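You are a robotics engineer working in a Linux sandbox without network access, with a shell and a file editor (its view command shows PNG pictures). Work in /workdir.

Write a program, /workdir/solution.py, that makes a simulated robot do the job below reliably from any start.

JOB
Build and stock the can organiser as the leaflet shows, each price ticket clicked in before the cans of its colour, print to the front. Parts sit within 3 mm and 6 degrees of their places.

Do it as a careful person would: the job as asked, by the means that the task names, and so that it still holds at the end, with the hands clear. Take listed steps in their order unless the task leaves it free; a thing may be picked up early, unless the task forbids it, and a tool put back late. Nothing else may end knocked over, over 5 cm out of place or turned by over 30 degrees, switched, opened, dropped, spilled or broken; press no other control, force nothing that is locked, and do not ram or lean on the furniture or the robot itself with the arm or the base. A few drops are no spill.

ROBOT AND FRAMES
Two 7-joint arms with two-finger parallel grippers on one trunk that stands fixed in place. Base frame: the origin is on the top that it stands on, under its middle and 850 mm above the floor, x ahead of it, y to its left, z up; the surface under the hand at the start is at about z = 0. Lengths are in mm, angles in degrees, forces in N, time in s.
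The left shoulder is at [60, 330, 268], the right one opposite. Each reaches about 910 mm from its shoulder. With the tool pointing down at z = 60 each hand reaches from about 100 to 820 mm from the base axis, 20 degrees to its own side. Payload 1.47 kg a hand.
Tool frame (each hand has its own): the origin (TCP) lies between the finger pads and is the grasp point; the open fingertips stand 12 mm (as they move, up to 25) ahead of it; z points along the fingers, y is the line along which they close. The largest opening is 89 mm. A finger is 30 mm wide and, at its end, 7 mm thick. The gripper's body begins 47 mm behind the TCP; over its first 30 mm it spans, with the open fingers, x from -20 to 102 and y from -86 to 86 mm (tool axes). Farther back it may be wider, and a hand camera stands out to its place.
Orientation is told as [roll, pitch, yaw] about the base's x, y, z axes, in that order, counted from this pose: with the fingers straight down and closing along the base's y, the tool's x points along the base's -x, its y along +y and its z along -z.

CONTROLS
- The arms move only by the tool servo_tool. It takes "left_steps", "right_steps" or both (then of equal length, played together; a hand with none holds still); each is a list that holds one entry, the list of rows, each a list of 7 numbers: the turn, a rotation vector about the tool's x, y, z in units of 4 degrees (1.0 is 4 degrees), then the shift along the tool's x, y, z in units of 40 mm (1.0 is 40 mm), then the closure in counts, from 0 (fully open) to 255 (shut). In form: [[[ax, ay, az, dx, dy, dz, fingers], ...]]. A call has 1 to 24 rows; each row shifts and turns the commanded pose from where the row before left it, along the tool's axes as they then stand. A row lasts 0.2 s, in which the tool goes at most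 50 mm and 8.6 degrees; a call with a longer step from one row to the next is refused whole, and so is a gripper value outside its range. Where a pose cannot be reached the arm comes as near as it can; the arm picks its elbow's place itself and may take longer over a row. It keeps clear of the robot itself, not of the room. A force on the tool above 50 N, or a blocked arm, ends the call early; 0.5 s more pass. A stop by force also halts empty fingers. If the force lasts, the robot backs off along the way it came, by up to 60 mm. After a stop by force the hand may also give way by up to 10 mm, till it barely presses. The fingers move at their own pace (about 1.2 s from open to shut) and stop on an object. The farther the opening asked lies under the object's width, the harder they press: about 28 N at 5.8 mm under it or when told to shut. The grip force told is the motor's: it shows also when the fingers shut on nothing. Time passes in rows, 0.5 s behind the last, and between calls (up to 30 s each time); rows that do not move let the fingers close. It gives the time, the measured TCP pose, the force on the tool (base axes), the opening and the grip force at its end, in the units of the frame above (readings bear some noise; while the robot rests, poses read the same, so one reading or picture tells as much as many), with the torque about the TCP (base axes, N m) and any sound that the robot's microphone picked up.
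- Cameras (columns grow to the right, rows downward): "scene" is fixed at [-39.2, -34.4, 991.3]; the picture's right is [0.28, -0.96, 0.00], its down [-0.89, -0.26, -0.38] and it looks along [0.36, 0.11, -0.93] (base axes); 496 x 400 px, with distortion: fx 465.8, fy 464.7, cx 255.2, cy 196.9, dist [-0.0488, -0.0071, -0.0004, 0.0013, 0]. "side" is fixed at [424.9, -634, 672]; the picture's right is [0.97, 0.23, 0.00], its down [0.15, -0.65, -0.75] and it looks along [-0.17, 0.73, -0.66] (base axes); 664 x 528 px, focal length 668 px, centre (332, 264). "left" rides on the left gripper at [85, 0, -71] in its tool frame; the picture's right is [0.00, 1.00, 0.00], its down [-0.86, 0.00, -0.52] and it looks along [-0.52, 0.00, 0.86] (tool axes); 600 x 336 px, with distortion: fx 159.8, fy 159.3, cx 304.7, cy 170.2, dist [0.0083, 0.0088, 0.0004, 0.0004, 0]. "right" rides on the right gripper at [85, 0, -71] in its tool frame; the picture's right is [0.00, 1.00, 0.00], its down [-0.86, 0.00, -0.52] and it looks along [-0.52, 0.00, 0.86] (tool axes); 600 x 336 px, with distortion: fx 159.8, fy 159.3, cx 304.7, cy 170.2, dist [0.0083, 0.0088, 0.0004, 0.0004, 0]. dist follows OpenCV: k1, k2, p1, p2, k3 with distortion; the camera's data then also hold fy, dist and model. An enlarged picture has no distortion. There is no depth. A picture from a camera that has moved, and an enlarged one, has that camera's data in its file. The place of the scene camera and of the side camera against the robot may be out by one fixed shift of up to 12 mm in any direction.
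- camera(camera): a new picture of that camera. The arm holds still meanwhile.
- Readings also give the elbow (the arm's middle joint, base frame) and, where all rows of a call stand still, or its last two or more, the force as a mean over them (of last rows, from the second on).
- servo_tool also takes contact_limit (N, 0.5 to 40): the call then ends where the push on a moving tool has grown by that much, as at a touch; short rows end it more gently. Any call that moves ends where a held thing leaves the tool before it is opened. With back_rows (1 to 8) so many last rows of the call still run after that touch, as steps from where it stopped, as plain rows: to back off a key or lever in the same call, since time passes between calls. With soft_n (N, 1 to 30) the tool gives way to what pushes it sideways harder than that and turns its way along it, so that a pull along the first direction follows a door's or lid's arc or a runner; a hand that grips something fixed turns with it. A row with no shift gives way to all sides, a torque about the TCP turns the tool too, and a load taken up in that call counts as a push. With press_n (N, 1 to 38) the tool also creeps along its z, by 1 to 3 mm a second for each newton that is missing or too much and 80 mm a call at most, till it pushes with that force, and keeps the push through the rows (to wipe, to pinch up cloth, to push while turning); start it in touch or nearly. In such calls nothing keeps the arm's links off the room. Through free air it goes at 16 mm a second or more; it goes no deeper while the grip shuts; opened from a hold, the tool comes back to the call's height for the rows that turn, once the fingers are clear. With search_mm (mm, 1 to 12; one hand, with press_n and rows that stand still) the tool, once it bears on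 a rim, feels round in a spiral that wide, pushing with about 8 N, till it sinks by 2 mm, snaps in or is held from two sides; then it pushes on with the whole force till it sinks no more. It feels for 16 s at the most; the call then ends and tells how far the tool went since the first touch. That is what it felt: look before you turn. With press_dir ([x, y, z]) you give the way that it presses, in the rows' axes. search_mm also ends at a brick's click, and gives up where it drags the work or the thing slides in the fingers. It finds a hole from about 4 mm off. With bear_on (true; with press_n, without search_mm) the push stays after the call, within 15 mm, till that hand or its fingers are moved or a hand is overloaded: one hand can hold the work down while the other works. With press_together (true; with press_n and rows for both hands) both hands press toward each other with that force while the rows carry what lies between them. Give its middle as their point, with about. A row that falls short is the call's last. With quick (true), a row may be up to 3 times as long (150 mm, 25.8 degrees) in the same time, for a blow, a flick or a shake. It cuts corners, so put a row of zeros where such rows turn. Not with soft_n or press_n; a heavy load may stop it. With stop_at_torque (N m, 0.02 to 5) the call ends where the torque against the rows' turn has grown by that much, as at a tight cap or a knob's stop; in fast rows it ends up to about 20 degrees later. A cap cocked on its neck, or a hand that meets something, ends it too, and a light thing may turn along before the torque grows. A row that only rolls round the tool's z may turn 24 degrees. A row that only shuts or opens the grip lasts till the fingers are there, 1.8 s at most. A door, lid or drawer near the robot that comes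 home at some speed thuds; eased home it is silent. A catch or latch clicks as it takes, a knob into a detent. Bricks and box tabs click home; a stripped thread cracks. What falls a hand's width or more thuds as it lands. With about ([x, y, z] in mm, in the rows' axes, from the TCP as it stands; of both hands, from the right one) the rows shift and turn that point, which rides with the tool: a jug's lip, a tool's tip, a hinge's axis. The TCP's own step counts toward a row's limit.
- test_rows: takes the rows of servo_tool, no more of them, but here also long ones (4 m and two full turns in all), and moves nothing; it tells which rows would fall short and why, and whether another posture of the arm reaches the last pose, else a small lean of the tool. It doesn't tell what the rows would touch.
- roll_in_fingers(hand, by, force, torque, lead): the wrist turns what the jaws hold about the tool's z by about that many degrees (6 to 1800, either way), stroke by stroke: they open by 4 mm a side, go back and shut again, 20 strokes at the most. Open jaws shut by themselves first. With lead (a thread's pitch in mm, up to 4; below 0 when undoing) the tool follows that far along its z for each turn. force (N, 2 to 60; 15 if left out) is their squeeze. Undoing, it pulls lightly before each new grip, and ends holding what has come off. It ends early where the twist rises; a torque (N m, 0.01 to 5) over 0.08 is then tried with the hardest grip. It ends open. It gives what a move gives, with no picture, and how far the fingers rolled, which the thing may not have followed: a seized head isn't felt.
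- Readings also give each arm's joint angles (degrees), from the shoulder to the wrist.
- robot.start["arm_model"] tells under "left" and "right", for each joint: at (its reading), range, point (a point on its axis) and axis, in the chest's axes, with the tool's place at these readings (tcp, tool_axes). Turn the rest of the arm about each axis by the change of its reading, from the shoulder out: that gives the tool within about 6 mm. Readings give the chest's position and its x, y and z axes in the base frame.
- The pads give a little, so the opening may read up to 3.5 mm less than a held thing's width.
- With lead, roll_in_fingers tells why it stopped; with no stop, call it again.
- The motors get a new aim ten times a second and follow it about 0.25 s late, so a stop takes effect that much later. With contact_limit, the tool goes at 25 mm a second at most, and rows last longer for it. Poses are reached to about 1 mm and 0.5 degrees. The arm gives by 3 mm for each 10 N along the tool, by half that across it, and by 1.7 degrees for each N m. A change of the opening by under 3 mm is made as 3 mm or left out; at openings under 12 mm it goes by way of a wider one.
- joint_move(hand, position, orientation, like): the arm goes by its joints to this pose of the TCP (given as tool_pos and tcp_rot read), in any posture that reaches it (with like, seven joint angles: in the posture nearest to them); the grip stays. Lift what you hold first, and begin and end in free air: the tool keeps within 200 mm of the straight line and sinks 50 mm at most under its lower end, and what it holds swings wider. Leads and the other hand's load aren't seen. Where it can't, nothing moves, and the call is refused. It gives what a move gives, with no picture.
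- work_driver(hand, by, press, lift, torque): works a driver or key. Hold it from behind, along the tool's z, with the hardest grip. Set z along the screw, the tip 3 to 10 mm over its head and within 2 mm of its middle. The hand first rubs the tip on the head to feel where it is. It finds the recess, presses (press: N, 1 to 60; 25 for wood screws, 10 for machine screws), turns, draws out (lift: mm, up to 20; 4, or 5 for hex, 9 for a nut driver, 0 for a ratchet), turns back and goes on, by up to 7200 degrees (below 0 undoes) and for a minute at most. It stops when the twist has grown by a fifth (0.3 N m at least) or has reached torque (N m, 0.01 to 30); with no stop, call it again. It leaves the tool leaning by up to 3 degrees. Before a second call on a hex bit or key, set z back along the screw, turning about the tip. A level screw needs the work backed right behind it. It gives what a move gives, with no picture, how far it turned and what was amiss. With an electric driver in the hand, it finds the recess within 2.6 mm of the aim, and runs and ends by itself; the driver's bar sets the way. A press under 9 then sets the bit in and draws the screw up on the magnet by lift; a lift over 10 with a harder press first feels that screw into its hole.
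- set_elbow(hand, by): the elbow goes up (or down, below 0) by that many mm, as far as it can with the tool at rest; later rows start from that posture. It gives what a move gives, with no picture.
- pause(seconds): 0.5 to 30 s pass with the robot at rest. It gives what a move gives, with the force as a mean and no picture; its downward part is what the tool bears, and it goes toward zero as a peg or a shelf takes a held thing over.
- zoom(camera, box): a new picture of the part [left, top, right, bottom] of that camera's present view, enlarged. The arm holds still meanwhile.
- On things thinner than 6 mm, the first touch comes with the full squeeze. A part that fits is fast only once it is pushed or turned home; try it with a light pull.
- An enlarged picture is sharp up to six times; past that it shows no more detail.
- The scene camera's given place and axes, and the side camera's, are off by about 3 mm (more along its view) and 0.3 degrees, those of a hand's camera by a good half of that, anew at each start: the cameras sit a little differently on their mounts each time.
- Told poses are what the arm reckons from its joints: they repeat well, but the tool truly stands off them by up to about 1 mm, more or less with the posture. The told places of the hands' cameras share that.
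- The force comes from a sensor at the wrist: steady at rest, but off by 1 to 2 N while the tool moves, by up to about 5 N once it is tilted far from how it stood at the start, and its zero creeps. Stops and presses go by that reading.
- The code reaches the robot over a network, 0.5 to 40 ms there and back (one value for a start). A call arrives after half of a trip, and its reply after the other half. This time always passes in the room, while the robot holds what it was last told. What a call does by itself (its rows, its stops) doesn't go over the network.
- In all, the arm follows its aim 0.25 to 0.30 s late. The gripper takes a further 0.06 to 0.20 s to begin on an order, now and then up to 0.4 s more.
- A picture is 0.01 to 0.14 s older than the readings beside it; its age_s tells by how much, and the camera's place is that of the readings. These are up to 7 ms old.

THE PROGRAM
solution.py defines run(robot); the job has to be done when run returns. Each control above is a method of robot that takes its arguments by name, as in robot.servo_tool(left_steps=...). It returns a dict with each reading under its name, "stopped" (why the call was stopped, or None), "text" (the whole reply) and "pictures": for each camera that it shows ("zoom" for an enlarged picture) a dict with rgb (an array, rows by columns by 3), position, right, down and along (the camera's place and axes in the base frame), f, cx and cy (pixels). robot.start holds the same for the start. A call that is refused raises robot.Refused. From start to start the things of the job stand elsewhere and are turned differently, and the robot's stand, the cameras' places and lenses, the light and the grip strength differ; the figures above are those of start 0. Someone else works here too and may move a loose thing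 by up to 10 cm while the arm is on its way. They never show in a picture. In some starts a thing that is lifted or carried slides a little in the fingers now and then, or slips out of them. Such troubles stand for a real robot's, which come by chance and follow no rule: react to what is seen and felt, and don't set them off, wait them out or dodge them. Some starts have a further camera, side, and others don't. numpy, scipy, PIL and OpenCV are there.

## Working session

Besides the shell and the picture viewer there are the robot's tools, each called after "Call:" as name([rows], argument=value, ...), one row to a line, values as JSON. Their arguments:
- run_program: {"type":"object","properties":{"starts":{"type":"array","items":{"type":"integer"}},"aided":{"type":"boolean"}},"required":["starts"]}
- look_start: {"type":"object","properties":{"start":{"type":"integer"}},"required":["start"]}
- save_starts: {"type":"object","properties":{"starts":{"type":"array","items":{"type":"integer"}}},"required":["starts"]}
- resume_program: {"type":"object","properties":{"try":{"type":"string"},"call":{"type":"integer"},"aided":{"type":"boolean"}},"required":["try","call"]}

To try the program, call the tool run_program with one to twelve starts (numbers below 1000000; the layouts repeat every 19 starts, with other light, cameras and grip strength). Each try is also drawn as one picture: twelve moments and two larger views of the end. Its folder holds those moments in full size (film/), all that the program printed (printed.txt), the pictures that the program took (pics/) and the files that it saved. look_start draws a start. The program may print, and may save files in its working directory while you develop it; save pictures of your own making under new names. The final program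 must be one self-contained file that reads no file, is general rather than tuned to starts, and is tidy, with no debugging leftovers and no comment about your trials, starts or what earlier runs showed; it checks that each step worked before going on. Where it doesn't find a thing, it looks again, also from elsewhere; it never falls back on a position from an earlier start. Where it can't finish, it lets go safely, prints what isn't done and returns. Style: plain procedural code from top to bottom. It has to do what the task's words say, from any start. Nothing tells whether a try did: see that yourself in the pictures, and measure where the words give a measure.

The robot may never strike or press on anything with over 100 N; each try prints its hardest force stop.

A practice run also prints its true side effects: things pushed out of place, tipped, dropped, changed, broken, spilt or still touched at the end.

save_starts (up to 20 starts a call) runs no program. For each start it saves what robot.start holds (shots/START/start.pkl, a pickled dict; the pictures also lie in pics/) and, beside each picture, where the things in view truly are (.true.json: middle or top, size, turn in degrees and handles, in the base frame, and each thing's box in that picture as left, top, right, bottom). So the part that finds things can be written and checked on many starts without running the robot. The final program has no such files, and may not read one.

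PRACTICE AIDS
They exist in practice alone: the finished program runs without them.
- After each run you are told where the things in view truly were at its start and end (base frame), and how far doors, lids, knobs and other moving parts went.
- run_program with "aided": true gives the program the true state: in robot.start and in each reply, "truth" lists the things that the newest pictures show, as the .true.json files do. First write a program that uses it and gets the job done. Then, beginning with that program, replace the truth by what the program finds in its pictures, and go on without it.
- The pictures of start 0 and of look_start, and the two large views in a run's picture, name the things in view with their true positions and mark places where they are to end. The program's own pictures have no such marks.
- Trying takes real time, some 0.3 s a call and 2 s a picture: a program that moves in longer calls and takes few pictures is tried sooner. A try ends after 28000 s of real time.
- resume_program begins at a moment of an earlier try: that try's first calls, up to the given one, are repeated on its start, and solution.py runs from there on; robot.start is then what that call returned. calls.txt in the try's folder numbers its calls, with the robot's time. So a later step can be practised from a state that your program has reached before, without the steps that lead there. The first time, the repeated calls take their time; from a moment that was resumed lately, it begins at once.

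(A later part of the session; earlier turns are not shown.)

```bash
cd /workdir && cat src/e_job.py | sed -n 1,420p
```

```text
# ---------------------------------------------------------------------------------------------
# Finding the things

def new_part(kind, colour, pose):
    return SimpleNamespace(kind=kind, colour=colour, pose=pose, step=None, spotted=False, misses=0, stuck=0)


def move_base(cell, pose):
    """Note a new pose of the base, and of all that stands in it."""
    for part in cell.parts:
        if part.step is not None:
            part.pose = pose @ inverse(cell.base) @ part.pose
    cell.base = pose


def views_over(cell, point, size, height=330, ahead=30):
    """Views from above of a place, one after the other, each from elsewhere."""
    hands = [hand for hand in HANDS if not cell.held[other(hand)]]
    for hand in sorted(hands, key=lambda name: np.linalg.norm(point - SHOULDERS[name])):
        for side in (0, 180, 90, -90):
            poses = [upright(*point[:2], height, side + yaw) @ shift(ahead + x) @ DOWN
                     for yaw in (0, 30, -30) for x in (0, -30, 40)]
            if hover(cell, hand, poses):
                yield hand, look(cell, hand, shift(*point), size)


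def find_rack(cell):
    """Find the rack with the plates. It also tells where the furniture stands."""
    slots = [(kind, colour, upright(x, y, 0, yaw)) for kind, colour, x, y, yaw in RACK_SLOTS]
    edges = np.concatenate([carried(slot, top_edges(kind, colour)) for kind, colour, slot in slots])
    middle = np.array([330, 380, CARRIER_TOP])
    for camera in ("right", "left", "scene"):
        view = look(cell, camera, shift(*middle), (420, 600, 60))
        for pose, _ in search(view, edges, middle, 200, np.arange(-12, 13, 2), 2):
            parts = [new_part(kind, colour, pose @ slot) for kind, colour, slot in slots]
            move, share = fit_parts(covered_by(view, parts), pose, parts)
            log(cell, "rack", camera, move @ pose, share)  # DEV
            if share > 0.5:
                cell.parts += [new_part(part.kind, part.colour, move @ part.pose) for part in parts]
                cell.carriers["rack"] = move @ pose @ shift(z=-CARRIER_TOP)
                cell.anchor = cell.carriers["rack"][:3, 3]
                return
    raise RuntimeError("the rack with the plates was not found")


def spot_base(cell, view, middle, radius):
    """Look for the base in one view, however it is turned. Returns whether it was there."""
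    slots = [edge_points(transform(slot, rectangle(*SLOT_SIZE)), "black", 4) for slot in empty_slots(cell)]
    built = [part for part in cell.parts if part.step is not None]
    tops = [carried(seat_pose(np.eye(4), part.step), top_edges(part.kind, part.colour))
            for part in built if part.kind != "can"]
    edges = np.concatenate([edge_points(rectangle(*BASE_SIZE[:2]), "black", 8)] + slots + tops)
    fits = []
    for pose, _ in search(view, edges, middle, radius, np.arange(0, 360, 2), 3):
        moved = [imagine(part, pose=seat_pose(pose, part.step)) for part in built]
        fits.append(fit_base(cell, covered_by(view, moved), pose))
    pose, share = max(fits, key=lambda fit: fit[1])
    log(cell, "base spotted", pose, [fit[1] for fit in fits])  # DEV
    if share > 0.55:
        move_base(cell, pose)
    return share > 0.55


def find_base(cell):
    middle = cell.anchor + (-20, -250, 0) if cell.base is None else cell.base[:3, 3] * (1, 1, 0)
    middle, size = middle + (0, 0, BASE_SIZE[2]), (400, 400, 0)
    if not spot_base(cell, look(cell, cell.active, shift(*middle), size), middle, 150):
        if not any(spot_base(cell, view, middle, 170) for _, view in views_over(cell, middle, size)):
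            raise RuntimeError("the base was not found")


def calibrate(cell, hand):
    """Learn how a hand's camera sits on its mount, from two views of the base."""
    views, yaws = [], np.arange(0, 360, 30)
    for _ in range(4):
        poses = [upright(*cell.base[:2, 3], 200, yaw) @ shift(out) @ DOWN for yaw in yaws for out in (20, -20)]
        if not hover(cell, hand, poses):
            break
        view = look(cell, hand, cell.base, (*BASE_SIZE[:2], 0))
        pose, share = fit_base(cell, view, cell.base, (9, 3, 1.2))
        log(cell, "calibration view", hand, pose, share)  # DEV
        if share < 0.6 or views and apart(pose, cell.base)[0] > 8:
            views = []
            find_base(cell)
            continue
        move_base(cell, pose)
        views.append(view)
        if len(views) == 2:
            cell.corrections[hand] = camera_correction(views, cell.base, empty_slots(cell))
            log(cell, "correction", cell.corrections[hand][:3, 3], apart(np.eye(4), cell.corrections[hand])[1])  # DEV
            return
        now = yaw_of(tool_pose(cell, hand) @ DOWN)
        yaws = [yaw for yaw in range(0, 360, 30) if abs(wrapped(yaw - now)) > 110]


def missing(cell, kind):
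    """The colours of the parts of a kind whose whereabouts are not known."""
    colours = [step[1] for step in LEAFLET if step[0] == kind]
    for part in cell.parts:
        if part.kind == kind:
            colours.remove(part.colour)
    return colours


def confirm(cell, hand, part):
    """Zoom in on a place where a can or ticket seems to stand, and note it if one does."""
    width, _, height = SIZES[part.kind]
    if not is_clear(cell, part):
        return
    view = look(cell, hand, part.pose, (width + 20, width + 20, height))
    if part.kind == "can":
        part.pose, score = fit_can(view, part.pose)
        found, colour = score > 0.26, can_colour(view, part.pose)
    else:
        move, score = fit_parts(view, part.pose, [part])
        part.pose = move @ part.pose
        found, colour = score > 0.55, ticket_colour(view, part.pose)
    log(cell, "  confirm", part.kind, part.colour, part.pose, score, colour, getattr(view, "note", None))  # DEV
    if found and is_clear(cell, part) and colour in missing(cell, part.kind) and part.colour in (colour, None):
        cell.parts.append(new_part(part.kind, colour, part.pose))


def find_stock(cell):
    """Find the cans and tickets whose whereabouts are not known."""
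    middle = cell.anchor + TRAY_FROM_RACK + (0, 0, CARRIER_TOP)
    row = middle + (TICKET_ROW, 0, 0)
    for hand, view in views_over(cell, middle + (0, 0, 50), (270, 270, 0)):
        for pose, score in search(view, rim_edges(RIM_RADII[::2]), middle, 220, count=10, grain=1.5, lines=True):
            if missing(cell, "can") and score > 0.3:
                confirm(cell, hand, new_part("can", None, pose))
        for colour in missing(cell, "ticket"):
            # The shadow of another ticket can pass for the black one, so that is looked for last.
            if colour == "black" and len(missing(cell, "ticket")) > 1:
                continue
            in_row = [part.pose @ shift(side * TICKET_PITCH) for part in cell.parts for side in (1, -1)
                      if part.kind == "ticket" and part.step is None and colour == "black"]
            spotted = search(view, top_edges("ticket", colour), row, 130, np.arange(-180, 0, 4), 3)
            for pose in in_row + [pose for pose, _ in spotted]:
                if colour in missing(cell, "ticket"):
                    confirm(cell, hand, new_part("ticket", colour, pose))
        if len(cell.parts) == len(LEAFLET):
            tickets = np.array([part.pose for part in cell.parts if part.kind == "ticket"])
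            x, y = np.median(tickets[:, :2, 3], 0)
            cell.carriers["tray"] = upright(x, y, 0, np.median(yaw_of(tickets)) + 90) @ shift(-TICKET_ROW)
            return
    raise RuntimeError("not all cans and tickets were found")


def survey(cell):
    """Find all the things of the job, and calibrate both hand cameras."""
    raised = cell.aim["right"].copy()
    raised[[0, 2], 3] = 380, 370
    servo(cell, "right", (raised, 45))
    find_rack(cell)
    cell.rest = {hand: rest_posture(cell, hand) for hand in HANDS}
    find_base(cell)
    calibrate(cell, "right")
    find_stock(cell)
    calibrate(cell, "left")


def follow_carrier(cell, view, part, radius=0):
    """Note how the rack or the tray that a part came in has moved, by what still stands in it."""
    name = "rack" if part.kind in PLATES else "tray"
    carrier = cell.carriers[name]
    group = [item for item in cell.parts if item.step is None and is_over(carrier, middle_of(item))]
    members = [item for item in group if item.kind != "can" and stands(item)]
    if not members or not is_over(carrier, middle_of(part)):
        return
    middle = shift(*np.mean([item.pose[:2, 3] for item in members], 0), CARRIER_TOP)
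    move, share = fit_parts(view, middle, members)
    if share < 0.6 and radius:
        tops = [carried(levelled(inverse(middle) @ item.pose), top_edges(item.kind, item.colour))
                for item in members]
        (pose, _), = search(view, np.concatenate(tops), middle[:3, 3], radius, range(-60, 61, 2))
        moved = [new_part(item.kind, item.colour, pose @ inverse(middle) @ item.pose) for item in members]
        move, share = fit_parts(covered_by(imagine(view, covers=[]), moved), pose, moved)
        move = move @ pose @ inverse(middle)
    log(cell, "  carrier", apart(move @ middle, middle), share, verbose=not radius)  # DEV
    if share > 0.5:
        for item in [item for item in group if item is not part] + [part]:
            item.pose = move @ item.pose
        cell.vacated = [(kind, move @ slot if is_over(carrier, slot[:3, 3]) else slot)
                        for kind, slot in cell.vacated]
        cell.carriers[name] = move @ carrier


def find_sheet(cell):
    """Measure where the leaflet stands, so that a hand can fetch what has fallen close to it."""
    on_stand = turn("y", -SHEET_SLOPE) @ shift(SHEET_SIZE[0] / 2)
    edges = carried(on_stand, edge_points(rectangle(*SHEET_SIZE[:2]), "white", 8))
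    edges = edges[edges[:, 2] < 250]
    feet = [shift(*cell.anchor + (x, y, 5)) for x, y in product((155, 180), range(-340, -200, 40))]
    for _, view in islice(views_over(cell, cell.anchor + (70, -270, 0), (500, 600, 0)), 3):
        fits = [fit_pose([view], foot, lambda *_: edges, (30, 30, 0, 0, 0, 4), (20, 10, 4, 2)) for foot in feet]
        foot, share = max(fits, key=lambda fit: fit[1])
        in_view = len(measure_edges(view, foot, edges, 2)[0]) / len(edges)
        log(cell, "sheet", shift(*-cell.anchor) @ foot, share, in_view)  # DEV
        if share > 0.75 and in_view > 0.55:
            cell.sheet = foot @ on_stand
            return


def find_again(cell, part, last=None):
    """Look from several sides for a part that has gone from its place, or fell on its way from there."""
    log(cell, "LOST", part.kind, part.colour, part.pose, last, cell.heard)  # DEV
    cell.parts = [item for item in cell.parts if item is not part]
    if cell.sheet is None:
        find_sheet(cell)
    if last is None:
        for _, view in islice(views_over(cell, part.pose[:3, 3], (440, 440, 60)), 1):
            follow_carrier(cell, view, part, 130)
    first = part.pose[:2, 3]
    last = first if last is None else last[:2]
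    places = list(np.linspace(last, first, int(np.ceil(np.linalg.norm(last - first) / 150)) + 1))
    everywhere = product(np.linspace(110, cell.anchor[0] + 190, 4), cell.anchor[1] + np.linspace(100, -650, 6))
    spot, level, height = (spot_can, 110, 330) if part.kind == "can" else (spot_part, CARRIER_TOP, 240)
    for place in places + sorted(everywhere, key=lambda other_place: np.linalg.norm(other_place - last)):
        middle = np.r_[place, level]
        views = [view for _, view in islice(views_over(cell, middle, (260, 260, 40), height, -30), 4)]
        pose = spot(cell, views, part, middle) if len(views) > 1 else None
        if pose is not None:
            part.pose, part.spotted = pose, True
            cell.parts.append(part)
            return
    raise RuntimeError(f"a {part.colour} {part.kind} was not found again")


def measure_part(view, part):
    """Where a view shows a part that is about where it should be, or None."""
    if not stands(part):
        pose, share = fit_freely([view], part, part.pose, (2.5, 1.2), (1, 1, 1, 0.5, 0.5, 0.5))
        view.share = share  # DEV
        return pose if share > 0.45 else None
    if part.kind == "can":
        pose, share = fit_can(view, part.pose)
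        view.share = share  # DEV
        return pose if share > 0.28 else None
    # A plate may lean either way in its slot.
    fits = [fit_freely([view], part, levelled(part.pose) @ turn("x", lean), (5, 2.5, 1.2), (9, 9, 0, 3, 0, 9))
            for lean in ((0,) if part.kind == "ticket" else (0, 4.5, -4.5))]
    pose, share = fits[0] if fits[0][1] > 0.9 else max(fits, key=lambda fit: fit[1])
    view.share = share  # DEV
    return pose if share > (0.55 if apart(pose, part.pose)[0] < 6 else 0.85) else None


def see_part(cell, part):
    """Measure a part afresh from above. Returns whether it is still about where it was."""
    width, _, height = SIZES[part.kind]
    depth = 150 if "stop" in part.kind and stands(part) and part.step is None else 60
    view = look(cell, cell.active, part.pose, (width + 30, depth, height))
    if part.kind in PLATES and stands(part) and part.step is None:
        follow_carrier(cell, view, part)
    pose = measure_part(view, part)
    log(cell, "  seen", pose, view.share, pose is not None and apart(pose, part.pose), pose is not None and tilt_of(pose), truth(cell, part, pose))  # DEV
    if pose is None:
        return False
    part.pose = pose
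    if part.kind == "ticket" and shows_print(view, pose) not in (facing(view, pose) > 0, None):
        part.pose = pose @ turn("z", 180)
        log(cell, "PRINT FLIPPED")  # DEV
    return True


def see_load(cell, hand):
    """Measure how a part that is pinched by two edges sits in the fingers, since it may have swung there."""
    held, tool = cell.held[hand], tool_pose(cell, hand)
    part, pinch = held.part, tool @ shift(z=fingertip(held.width) - 4)
    view = look(imagine(cell, parts=[]), hand, part.pose @ shift(z=-20), np.add(SIZES[part.kind], (20, 60, 30)))
    fits = []
    for angle in sorted(range(-60, 61, 10), key=abs):
        swung = imagine(part, pose=pinch @ turn("y", angle) @ inverse(pinch) @ part.pose)
        move, share = fit_parts(view, pinch, [swung], (4, 0.5, 2, 1, 6, 2))
        fits.append((move @ swung.pose, share - 0.1 * bool(angle)))
    pose, share = max(fits, key=lambda fit: fit[1])
    log(cell, "  in hand", apart(pose, part.pose), share, "was", truth(cell, part), "now", truth(cell, part, pose), tilt_of(part.pose), tilt_of(pose), [fit[1] for fit in fits])  # DEV
    if share > 0.55:
        part.pose, held.in_hand = pose, inverse(tool) @ pose


def see_slot(cell, kind, slot):
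    """The pose of an empty place in the rack or the tray, measured afresh by its slots if it has any."""
    edges = [edge_points(rectangle(*SLOT_SIZE) + (tab, 0, 0), "black", 1.5) for tab in TABS[kind]]
    if not edges:
        return slot
    view = look(cell, cell.active, slot, (SIZES[kind][0] + 30, 60, 0))
    pose, share = fit_pose([view], slot, lambda *_: np.concatenate(edges), (9, 9, 0, 0, 0, 2), (8, 3, 1.2))
    log(cell, "  slot", pose, apart(pose, slot), share)  # DEV
    return pose if share > 0.7 else slot


def see_base(cell):
    """Measure the base afresh from above. Returns whether it is still about where it was."""
    view = look(cell, cell.active, cell.base, (*BASE_SIZE[:2], 60))
    pose, share = fit_base(cell, view, cell.base)
    log(cell, "  base", pose, "moved", apart(pose, cell.base), share, verbose=share > 0.6)  # DEV
    if share > 0.45:
        move_base(cell, pose)
    return share > 0.45


# ---------------------------------------------------------------------------------------------
# Handling one part

def shut_on(cell, hand, width):
    """Shut the fingers. Returns whether they have met something of this width."""
    # The fingertips advance as they close, so they go all the way only once they have met it.
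    for gap in (width - 9, 0):
        set_fingers(cell, hand, gap)
        log(cell, "  grip", reading(cell, hand, "finger_gap"), reading(cell, hand, "contact_force"), verbose=True)  # DEV
        if abs(reading(cell, hand, "finger_gap") - width) > (2.5 if width < 9 else 4):
            return False
    return True


def come_down(cell, hand, goal, clear, beyond):
    """Come down to a pose, feeling the way over the last stretch and a little beyond.

    Returns how far short of the pose that ended, or None if the arm could not follow.
    """
    way = way_in(goal)
    near = shift(*way * clear) @ goal
    height = max(cell.aim[hand][2, 3] - near[2, 3], 0)
    caution = {} if cell.margins == MARGINS[0] else {"contact_limit": 15}
    stopped = (servo(cell, hand, (shift(z=height) @ near, 20), (near, 35), **caution)
               or servo(cell, hand, (shift(*way * -beyond) @ goal, 4), contact_limit=7))
    if not stopped and apart(tool_pose(cell, hand), cell.aim[hand])[0] > 3 + beyond:
        log(cell, "FELL SHORT", tool_pose(cell, hand), cell.aim[hand])  # DEV
        return None
    return (tool_pose(cell, hand) - goal)[:3, 3] @ way


def rise(cell, hand, height, way=(0, 0, 1)):
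    start = cell.aim[hand]
    clear = shift(*np.multiply(way, 14)) @ start
    return servo(cell, hand, (clear, 7), (shift(z=height - 14) @ clear, 35))


def press_down(cell, hand, rows, **options):
    down = tool_pose(cell, hand)[:3, :3].T @ (0, 0, -1)
    stopped = servo_rows(cell, hand, np.zeros((rows, 6)), press_dir=down.tolist(), **options)
    cell.aim[hand] = tool_pose(cell, hand)
    log(cell, "   pressed", options, cell.aim[hand][:3, 3], reading(cell, hand, "contact_force"), cell.heard)  # DEV
    return stopped or ""


def approach(cell, plan, gap):
    """Bring a hand over a part and measure that afresh. Returns whether the plan still fits it."""
    part, before = plan.part, plan.part.pose
    take_turn(cell, plan.hand)
    set_fingers(cell, plan.hand, gap)
    if not arrive(cell, plan.hand, plan.posture):
        return False
    # A part that has just been seen from several sides may be hidden from this one.
    spotted, part.spotted = part.spotted, False
    if not see_part(cell, part) and stands(part) and not spotted:
        if part.step is None:
            find_again(cell, part)
        else:
            find_base(cell)
        return False
    turned = apart(before, part.pose)[1]
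    if part.kind != "can" or not stands(part):
        return turned < 15
    # A can may be gripped however it is turned, but its label is worth one new plan.
    plan.grasp = turn("z", yaw_of(before) - yaw_of(part.pose)) @ plan.grasp
    part.misses += int(turned > 7)
    return turned <= 7 or part.misses > 1


def drag(cell, plan):
    """Push or draw a fallen part along with the shut fingertips, and see where it lies then."""
    hand, part, press = plan.hand, plan.part, plan.stroke.press
    if not approach(cell, plan, 0):
        return
    over, before = cell.aim[hand], middle_of(part)
    goal = grasp_frame(part) @ plan.grasp if press else shift(z=-carry_height(cell, part)) @ over
    above = come_down(cell, hand, goal, 30, 15 if press else 0)
    start = tool_pose(cell, hand)
    log(cell, "  on the part", above, reading(cell, hand, "contact_force"))  # DEV
    if above is not None and above < 20 and press:
        press_down(cell, hand, 5, press_n=press, bear_on=True)
        for pose in [shift(*spot) @ cell.aim[hand] for spot in plan.stroke.path[1:]]:
            if np.linalg.norm(reading(cell, hand, "contact_force")[:2]) < press:
                servo(cell, hand, (pose, 2), press_n=press, press_dir=(-start[2, :3]).tolist(), bear_on=True)
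    elif above is not None and above < 2:
        servo(cell, hand, (shift(*plan.stroke.path[-1]) @ cell.aim[hand], 4), contact_limit=7)
    end = cell.aim[hand] = tool_pose(cell, hand)
    log(cell, "  dragged", (end - start)[:3, 3], reading(cell, hand, "contact_force"))  # DEV
    rise(cell, hand, over[2, 3] - end[2, 3])
    servo(cell, hand, (over, 35))
    find_again(cell, part, before + (end - start)[:3, 3])
    part.misses = 0
    if np.linalg.norm(middle_of(part) - before) < 10:
        cell.failed[hand] += list(postures(hand, over))
        part.stuck += 1


def grip(cell, plan):
    """Take hold of a part. Returns whether the fingers have it."""
    hand, part, width = plan.hand, plan.part, grip_width(plan.part.kind, plan.grasp)
    if not approach(cell, plan, open_gap(width)):
        return False
    over, goal = cell.aim[hand], grasp_frame(part) @ plan.grasp
    # To pinch a fallen part by its edges, the fingertips first feel for the ground beside it.
    by_edges = width > 9 and part.kind != "can" and not stands(part)
    above = come_down(cell, hand, goal, 36, 6 * by_edges)
    log(cell, "  reached", above, reading(cell, hand, "contact_force"), verbose=stands(part))  # DEV
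    if above is not None and above < 3:
        if by_edges:
            servo(cell, hand, (shift(*way_in(goal) * 1.2) @ tool_pose(cell, hand), 3))
        if shut_on(cell, hand, width):
            missed = (inverse(goal) @ tool_pose(cell, hand))[:3, 3] * (1, 0, 1)
            cell.held[hand], part.misses = held_part(part, plan.grasp @ shift(*missed)), 0
            return True
    log(cell, "GRIP FAILED", above, tool_pose(cell, hand), reading(cell, hand, "finger_gap"))  # DEV
    set_fingers(cell, hand, open_gap(width))
    rise(cell, hand, over[2, 3] - cell.aim[hand][2, 3], way_in(goal))
```

```bash
cd /workdir && cat src/e_job.py | sed -n 420,810p
```

```text
    rise(cell, hand, over[2, 3] - cell.aim[hand][2, 3], way_in(goal))
    part.misses += 1
    if not stands(part) or part.misses > 2 and part.step is None:
        cell.failed[hand] += list(postures(hand, over))
        find_again(cell, part, middle_of(part))
    elif above is None:
        cell.failed[hand].append(plan.posture)
    return False


def let_go(cell, hand):
    """Take the weight off the hand, open it, and rise."""
    held = cell.held[hand]
    if reading(cell, hand, "contact_force")[2] > 1.5:
        eased = cell.aim[hand].copy()
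        eased[2, 3] = tool_pose(cell, hand)[2, 3] + 0.5
        servo(cell, hand, (eased, 5))
    log(cell, "  let go", reading(cell, hand, "contact_force"), verbose=True)  # DEV
    set_fingers(cell, hand, release_gap(held.width))
    cell.held[hand] = None
    rise(cell, hand, carry_height(cell, held.part))


def hand_over(cell, seat):
    """Pass the held part to the other hand, which takes it by a better grasp."""
    giver, taker = active_first(cell)
    held, plan = cell.held[giver], plan_hand_over(cell, seat)
    if plan is None:
        raise RuntimeError(f"no hand can bring the {held.part.kind} to its place")
    taking = held_part(held.part, plan.grasp)
    set_fingers(cell, taker, open_gap(taking.width))
    offered = plan.pose @ inverse(held.in_hand)
    if not arrive(cell, giver, plan.postures[giver]) or servo(cell, giver, (offered, 20)):
        return
    goal = held.part.pose @ plan.grasp
    if holds(cell, giver) and arrive(cell, taker, plan.postures[taker]):
        if not servo(cell, taker, (goal @ shift(z=-40), 15)):
            servo(cell, taker, (goal, 4), contact_limit=7)
        log(cell, "  taker", (inverse(goal) @ tool_pose(cell, taker))[:3, 3], truth(cell, held.part))  # DEV
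        if apart(tool_pose(cell, taker), goal)[0] < 3 and shut_on(cell, taker, taking.width):
            cell.held, cell.active = {giver: None, taker: taking}, taker
        empty = other(cell.active)
        set_fingers(cell, empty, release_gap(held.width) if empty == giver else open_gap(taking.width))
        servo(cell, empty, (cell.aim[empty] @ shift(z=-30), 7), (cell.aim[empty] @ shift(z=-70), 20))
        log(cell, "HANDED OVER", cell.active == taker)  # DEV
    take_turn(cell, cell.active)


def is_caught(cell, hand):
    """Feel whether the tabs of the held part are in their slots: there they cannot be moved aside."""
    held, bottom = cell.held[hand], tool_pose(cell, hand)[2, 3]
    aside = held.part.pose[:3, 0 if held.part.kind == "divider" else 1] * (7, 7, 0)
    # Friction would pass for a slot, so the hand first rises until the part has really come clear.
    for _ in range(4):
        if tool_pose(cell, hand)[2, 3] < bottom + 1:
            servo(cell, hand, (shift(z=2.5) @ cell.aim[hand], 5))
    start = cell.aim[hand] = tool_pose(cell, hand)
    caught = servo(cell, hand, (shift(*aside) @ start, 1), contact_limit=4) is not None
    log(cell, "  caught", caught, tool_pose(cell, hand)[:3, 3] - start[:3, 3], reading(cell, hand, "contact_force"))  # DEV
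    servo(cell, hand, (start, 5), (shift(z=bottom - start[2, 3]) @ start, 3))
    return caught


def find_slot(cell, hand, goal):
    """Bring the tabs of the held part into their slots, feeling for them if need be."""
    along = unit((goal @ cell.held[hand].in_hand)[:3, 0] * (1, 1, 0))
    # A part that is held by its faces may have slid sideways in the fingers.
    for offset in (0, 5, -5, 10, -10) if cell.held[hand].width < 9 else (0,):
        aim = shift(*along * offset) @ goal
        above = come_down(cell, hand, aim, TAB_DEPTH + SAG + 6, 12)
        log(cell, "  down", above, offset, reading(cell, hand, "contact_force"), cell.heard)  # DEV
        if above is None or not holds(cell, hand):
            return False
        # A part that stops too high either stands on the rim or has slid down in the fingers.
        if above > 2.5 and (above < 7.5 or is_caught(cell, hand)):
            press_down(cell, hand, 3, press_n=10)
        elif above > 2.5 and "sank" not in press_down(cell, hand, 2, press_n=12, search_mm=4):
            if holds(cell, hand) and "snap" not in cell.heard and not is_caught(cell, hand):
                rise(cell, hand, 14)
                continue
        return holds(cell, hand)
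    return False


def click_home(cell, hand):
    """Press the held ticket down until it clicks, or at least holds against a light pull."""
    for force in (14, 22, 32):
        if "snap" not in cell.heard and holds(cell, hand):
            press_down(cell, hand, 5, press_n=force)
    if "snap" in cell.heard or not holds(cell, hand):
        return "snap" in cell.heard
    servo(cell, hand, (shift(z=0.5) @ tool_pose(cell, hand), 3))
    return servo(cell, hand, (shift(z=5) @ cell.aim[hand], 0.5), contact_limit=3) is not None


def insert(cell, hand, seat, click):
    """Lower the held part into a place. Returns whether it went home."""
    goal = seat @ inverse(cell.held[hand].in_hand)
    cell.heard = []
    if cell.held[hand].part.kind == "can":
        above = come_down(cell, hand, goal, 100, 12)
        log(cell, "  down", above, reading(cell, hand, "contact_force"), cell.heard)  # DEV
        return above is not None and above < SAG + 5 and holds(cell, hand)
    return find_slot(cell, hand, goal) and (not click or click_home(cell, hand))


def deliver(cell, step, stopover, fallen):
    """Carry the held part to its seat, or to a stopover, and put it in. Returns False if it slips out."""
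    part, misses = cell.held[cell.active].part, 0
    for _ in range(9):
        hand, held, seat = cell.active, cell.held[cell.active], seat_pose(cell.base, step)
        if not holds(cell, hand):
            return False
        if part.kind != "can" and held.width > 9 and (fallen or misses):
            see_load(cell, hand)
        # A fallen can is first stood on the tray, where it can be measured and taken from above.
        on_tray = free_slots(cell, part) if fallen and part.kind == "can" and stopover is None else []
        on_tray.sort(key=lambda slot: np.linalg.norm(slot[:3, 3] - SHOULDERS[other(hand)]))
        plan = None if on_tray else plan_delivery(cell, hand, held, seat if stopover is None else stopover)
        if plan is None or misses == 2:
            slots = stopovers(cell, part, seat) if in_reach(cell, part, seat) else free_slots(cell, part)
            slots = (slot for slot in slots if plan_delivery(cell, hand, held, slot))
            stopover, misses = next(slots, None) if tilt_of(held.in_hand @ DOWN) < 50 else None, 0
            log(cell, "NO DELIVERY", stopover)  # DEV
            if stopover is None and plan is None:
                hand_over(cell, on_tray[0] if on_tray else seat)
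        elif not arrive(cell, hand, plan.posture):
            continue
        elif stopover is None and not see_base(cell):
            find_base(cell)
        else:
            look(cell, hand, part.pose, (90, 90, 50)) if "truth" in cell.readings else None  # DEV
            log(cell, "  load", truth(cell, part))  # DEV
            over = cell.aim[hand]
            place = seat_pose(cell.base, step) if stopover is None else see_slot(cell, part.kind, stopover)
            seat = place @ turn("z", plan.spin)
            if insert(cell, hand, seat, click=part.kind == "ticket" and stopover is None):
                let_go(cell, hand)
                part.pose, part.step = seat, step if stopover is None else None
                return True
            if not holds(cell, hand):
                let_go(cell, hand)
                return False
            rise(cell, hand, over[2, 3] - cell.aim[hand][2, 3])
            misses += 1
    raise RuntimeError(f"the {part.kind} does not go into its place")


# ---------------------------------------------------------------------------------------------
# The job

def misfit(cell, part, pose):
    """How far the middle of a part at this pose is from where it belongs."""
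    middle = shift(z=SIZES[part.kind][2] / 2)
    return apart(pose @ middle, seat_pose(cell.base, part.step) @ middle)[0]


def overhang(cell, part, pose):
    """How far the top of a plate at this pose stands behind its slot, or before it."""
    top = transform(pose, [(0, 0, SIZES[part.kind][2])])
    return transform(inverse(seat_pose(cell.base, part.step)), top)[0, 1]


def is_off(cell, part, pose, limit=1.6):
    """Whether a can stands too far aside, or a plate leans in its slot."""
    if part.kind == "can":
        return misfit(cell, part, pose) > limit
    return part.kind in PLATES and abs(overhang(cell, part, pose)) > 1.45 * limit


def look_from_behind(cell, part):
    """Bring a camera over a part in the organiser, from where the cans hide least. Returns whether it did."""
    poses = [upright(*part.pose[:2, 3], 250, yaw_of(cell.base) + yaw) @ shift(30) @ DOWN
             for yaw in range(105, 256, 25)]
    return any(hover(cell, hand, poses) for hand in active_first(cell))


def move_can(cell, part):
    """Move a can over to the middle of its place. Returns whether a hand could get at it."""
    plan = plan_transfer(cell, part, part.pose)
    if plan and grip(cell, plan):
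        pose = upright(*seat_pose(cell.base, part.step)[:3, 3], yaw_of(part.pose))
        servo(cell, plan.hand, (shift(z=2) @ cell.aim[plan.hand], 2))
        come_down(cell, plan.hand, pose @ inverse(cell.held[plan.hand].in_hand), 2, 5)
        let_go(cell, plan.hand)
        part.pose = pose
    return plan is not None


def push_upright(cell, part):
    """Push a leaning plate upright with the side of the fingers. Returns whether a hand could get at it."""
    seat, gap, stroke, height = seat_pose(cell.base, part.step), 16, 11, 70
    away = seat[:3, 1] * np.sign(overhang(cell, part, part.pose))
    top = shift(*away * (FINGER_WIDTH / 2 + 2 + stroke)) @ seat @ shift(z=SIZES[part.kind][2] - 10)
    for lean, hand in product((0, 25, -25), active_first(cell)):
        tools = np.array([top @ turn("zy", (spin, lean)) @ DOWN @ shift(z=-fingertip(gap)) for spin in (90, -90)])
        if hover(cell, hand, tools[room_for(obstacles(cell, part), tools, gap) > 1], height):
            break
    else:
        return False
    over = cell.aim[hand]
    beside = shift(z=-height) @ over
    set_fingers(cell, hand, gap)
    above = come_down(cell, hand, beside, 16, 0)
    if above is not None and above < 4:
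        servo(cell, hand, (shift(*away * -stroke) @ beside, 1), contact_limit=5)
        log(cell, "  pushed", (tool_pose(cell, hand) - beside)[:3, 3], reading(cell, hand, "contact_force"))  # DEV
        servo(cell, hand, (beside, 3))
    rise(cell, hand, over[2, 3] - cell.aim[hand][2, 3])
    part.pose = seat
    return look_from_behind(cell, part)


def settle(cell, part):
    """Check a part that has been put in, and right it if need be. One that is out of its place is loose again."""
    stocked = any(item.kind == "can" and item.step is not None for item in cell.parts)
    for tries_left in (3, 2, 1, 0):
        # Once there are cans, they may hide a plate or a ticket.
        if not see_part(cell, part) and (part.kind == "can" or not stocked):
            if not see_base(cell):
                find_base(cell)
            find_again(cell, part, part.pose[:3, 3])
        log(cell, "  check", inverse(seat_pose(cell.base, part.step)) @ part.pose, misfit(cell, part, part.pose), overhang(cell, part, part.pose))  # DEV
        backwards = part.kind == "ticket" and apart(part.pose, seat_pose(cell.base, part.step))[1] > 90
        if misfit(cell, part, part.pose) > 7 or backwards or not stands(part):
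            log(cell, "OUT OF ITS PLACE")  # DEV
            part.step = None
            return
        if not tries_left or not is_off(cell, part, part.pose):
            return
        log(cell, "RIGHTING", part.step)  # DEV
        righting = move_can if part.kind == "can" else push_upright
        if not righting(cell, part):
            return


def inspect(cell, kinds):
    """Look the organiser over from two sides, and see to the parts of these kinds that seem to be off."""
    parts = [part for part in cell.parts if part.step is not None and part.kind in kinds]
    measured = []
    for _, view in islice(views_over(cell, cell.base[:3, 3], (230, 230, 111), 270), 2):
        pose, share = fit_base(cell, view, cell.base)
        if share > 0.45:
            move_base(cell, pose)
            measured.append([measure_part(view, part) for part in parts])
            log(cell, "inspect", share, [pose is not None and (misfit if part.kind == "can" else overhang)(cell, part, pose) for part, pose in zip(parts, measured[-1])])  # DEV
    for part, poses in zip(parts, zip(*measured)):
        off = [is_off(cell, part, pose) for pose in poses if pose is not None]
        if (all(off) or any(off) and part.kind in PLATES) and look_from_behind(cell, part):
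            log(cell, "suspect", part.step)  # DEV
            settle(cell, part)


def make_room(cell):
    """Slide the base, by the foot of a plate in it, to where the hands can reach all of its places."""
    handles = [part for part in cell.parts if part.step is not None and part.kind in ("tall stop", "divider")]
    goal = cell.base[0, 3] + (best_slide(cell) if handles else 0)
    # The best handle is pulled square to its face, on a line through the middle of the base.
    handles.sort(key=lambda part: abs(part.pose[1, 3] - cell.base[1, 3]) + 100 * abs(part.pose[0, 0]))
    for handle in handles[:2] * 2:
        slide = goal - cell.base[0, 3]
        if abs(slide) < 8 or handle.step is None:
            continue
        plan = plan_transfer(cell, handle, shift(slide) @ levelled(handle.pose), deeper=SIZES[handle.kind][2] - 47)
        if plan and grip(cell, plan):
            hand, start, before = plan.hand, tool_pose(cell, plan.hand), handle.pose
            servo(cell, hand, (shift(slide + 8 * np.sign(slide)) @ cell.aim[hand], 2), contact_limit=38)
            log(cell, "  slid", tool_pose(cell, hand)[:3, 3] - start[:3, 3], reading(cell, hand, "contact_force"))  # DEV
            servo(cell, hand, (shift(-7 * np.sign(slide)) @ cell.aim[hand], 2))
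            move = shift(*(tool_pose(cell, hand) - start)[:2, 3])
            let_go(cell, hand)
            handle.pose = before
            move_base(cell, move @ cell.base)
            if not see_base(cell):
                find_base(cell)
            settle(cell, handle)


def try_step(cell, step):
    """Fetch a part and put it in, or get as far with that as the parts allow."""
    kind, colour = LEAFLET[step][:2]
    plan = plan_step(cell, step)
    if kind in PLATES and (not plan or plan.cost > 22 and stands(plan.part)):
        make_room(cell)
        plan = plan_step(cell, step)
    if not plan and not any(cell.failed.values()):
        raise RuntimeError(f"no hand can bring a {colour} {kind} to its place")
    if not plan:
        cell.failed = {hand: [] for hand in HANDS}
        return
    part = plan.part
    log(cell, step, part.kind, part.colour, plan.hand, "lean", plan.lean, "cost", plan.cost, "TIGHT" * (cell.margins != MARGINS[0]), plan.stopover)  # DEV
    if plan.stroke:
        drag(cell, plan)
    if plan.stroke or not grip(cell, plan):
        return
    origin, fallen = part.pose, not stands(part)
    if not fallen and all(apart(origin, slot)[0] > 20 for _, slot in cell.vacated):
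        cell.vacated.append((kind, levelled(origin)))
    rise(cell, plan.hand, carry_height(cell, part))
    if not deliver(cell, step, plan.stopover, fallen):
        log(cell, "SLIPPED OUT", cell.heard)  # DEV
        last = part.pose[:3, 3]
        cell.held, part.pose = dict.fromkeys(HANDS), origin
        if fallen or np.linalg.norm((last - origin[:3, 3])[:2]) > 20:
            find_again(cell, part, last)
        # A can that falls on the organiser may knock its plates askew.
        if kind == "can" and np.linalg.norm((last - cell.base[:3, 3])[:2]) < 170:
            inspect(cell, PLATES)
    elif part.step is not None:
        settle(cell, part)


def open_steps(cell):
    done = [part.step for part in cell.parts]
    return [step for step in range(len(LEAFLET)) if step not in done]


def build(cell, end):
    """Do the leaflet's steps before this one, each until its part sits in its place."""
    tries = [0] * end
    while min(open_steps(cell), default=end) < end:
        step = open_steps(cell)[0]
        tries[step] += 1
        if tries[step] > 16:
            raise RuntimeError(f"the {LEAFLET[step][0]} could not be put in")
        try_step(cell, step)


def do_job(cell):
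    """Put the plates in and look them over, then the same with the cans and tickets."""
    build(cell, sum(kind in PLATES for kind, *_ in LEAFLET))
    make_room(cell)
    inspect(cell, PLATES)
    build(cell, len(LEAFLET))
    inspect(cell, ("can", "tall stop"))
    build(cell, len(LEAFLET))


def set_down(cell):
    """Put what a hand still holds back where it came from, or else on what is below it."""
    hand, held = cell.active, cell.held[cell.active]
    if held and holds(cell, hand):
        plans = (plan_delivery(cell, hand, held, slot) for slot in free_slots(cell, held.part))
        over_rack = postures(hand, upright(*cell.anchor[:2] - (0, 130 * (hand == "right")), 230) @ DOWN)
        for posture in [plan.posture for plan in plans if plan] + list(over_rack[:4]):
            if arrive(cell, hand, posture):
                break
        servo(cell, hand, (shift(z=-cell.aim[hand][2, 3]) @ cell.aim[hand], 4), contact_limit=5)
        let_go(cell, hand)
    cell.held = dict.fromkeys(HANDS)


def report(cell):
    crooked = [part.step for part in cell.parts
               if part.step is not None and is_off(cell, part, part.pose, TOLERANCE)]
    undone = [f"{LEAFLET[step][1]} {LEAFLET[step][0]}" for step in sorted(open_steps(cell) + crooked)]
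    print("Not in place: " + ", ".join(undone) if undone else "The organiser is built and stocked.")


def new_cell(robot):
    """All that is known about the robot and its surroundings."""
    cell = SimpleNamespace(robot=robot, readings=dict(robot.start), heard=[], active="right", rest={},
                           held=dict.fromkeys(HANDS), counts=dict.fromkeys(HANDS, 0), corrections={},
                           failed={hand: [] for hand in HANDS}, margins=MARGINS[0],
                           anchor=None, sheet=None, carriers={}, base=None, parts=[], vacated=[])
    cell.aim = {hand: tool_pose(cell, hand) for hand in HANDS}
    cell.mounts = {hand: inverse(cell.aim[hand]) @ camera_pose(robot.start["pictures"][hand]) for hand in HANDS}
    return cell


def run(robot):
    cell = new_cell(robot)
    try:
        survey(cell)
        do_job(cell)
    except Exception as trouble:
        log(cell, "TROUBLE", __import__("traceback").format_exc())  # DEV
        print("Stopped:", trouble)
        set_down(cell)
    for hand in cell.rest:
        if np.abs(joints_of(cell, hand) - cell.rest[hand]).max() > 5:
            travel(cell, hand, cell.rest[hand])
    report(cell)
    log(cell, "end", _time.time() - _T0)  # DEV
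```

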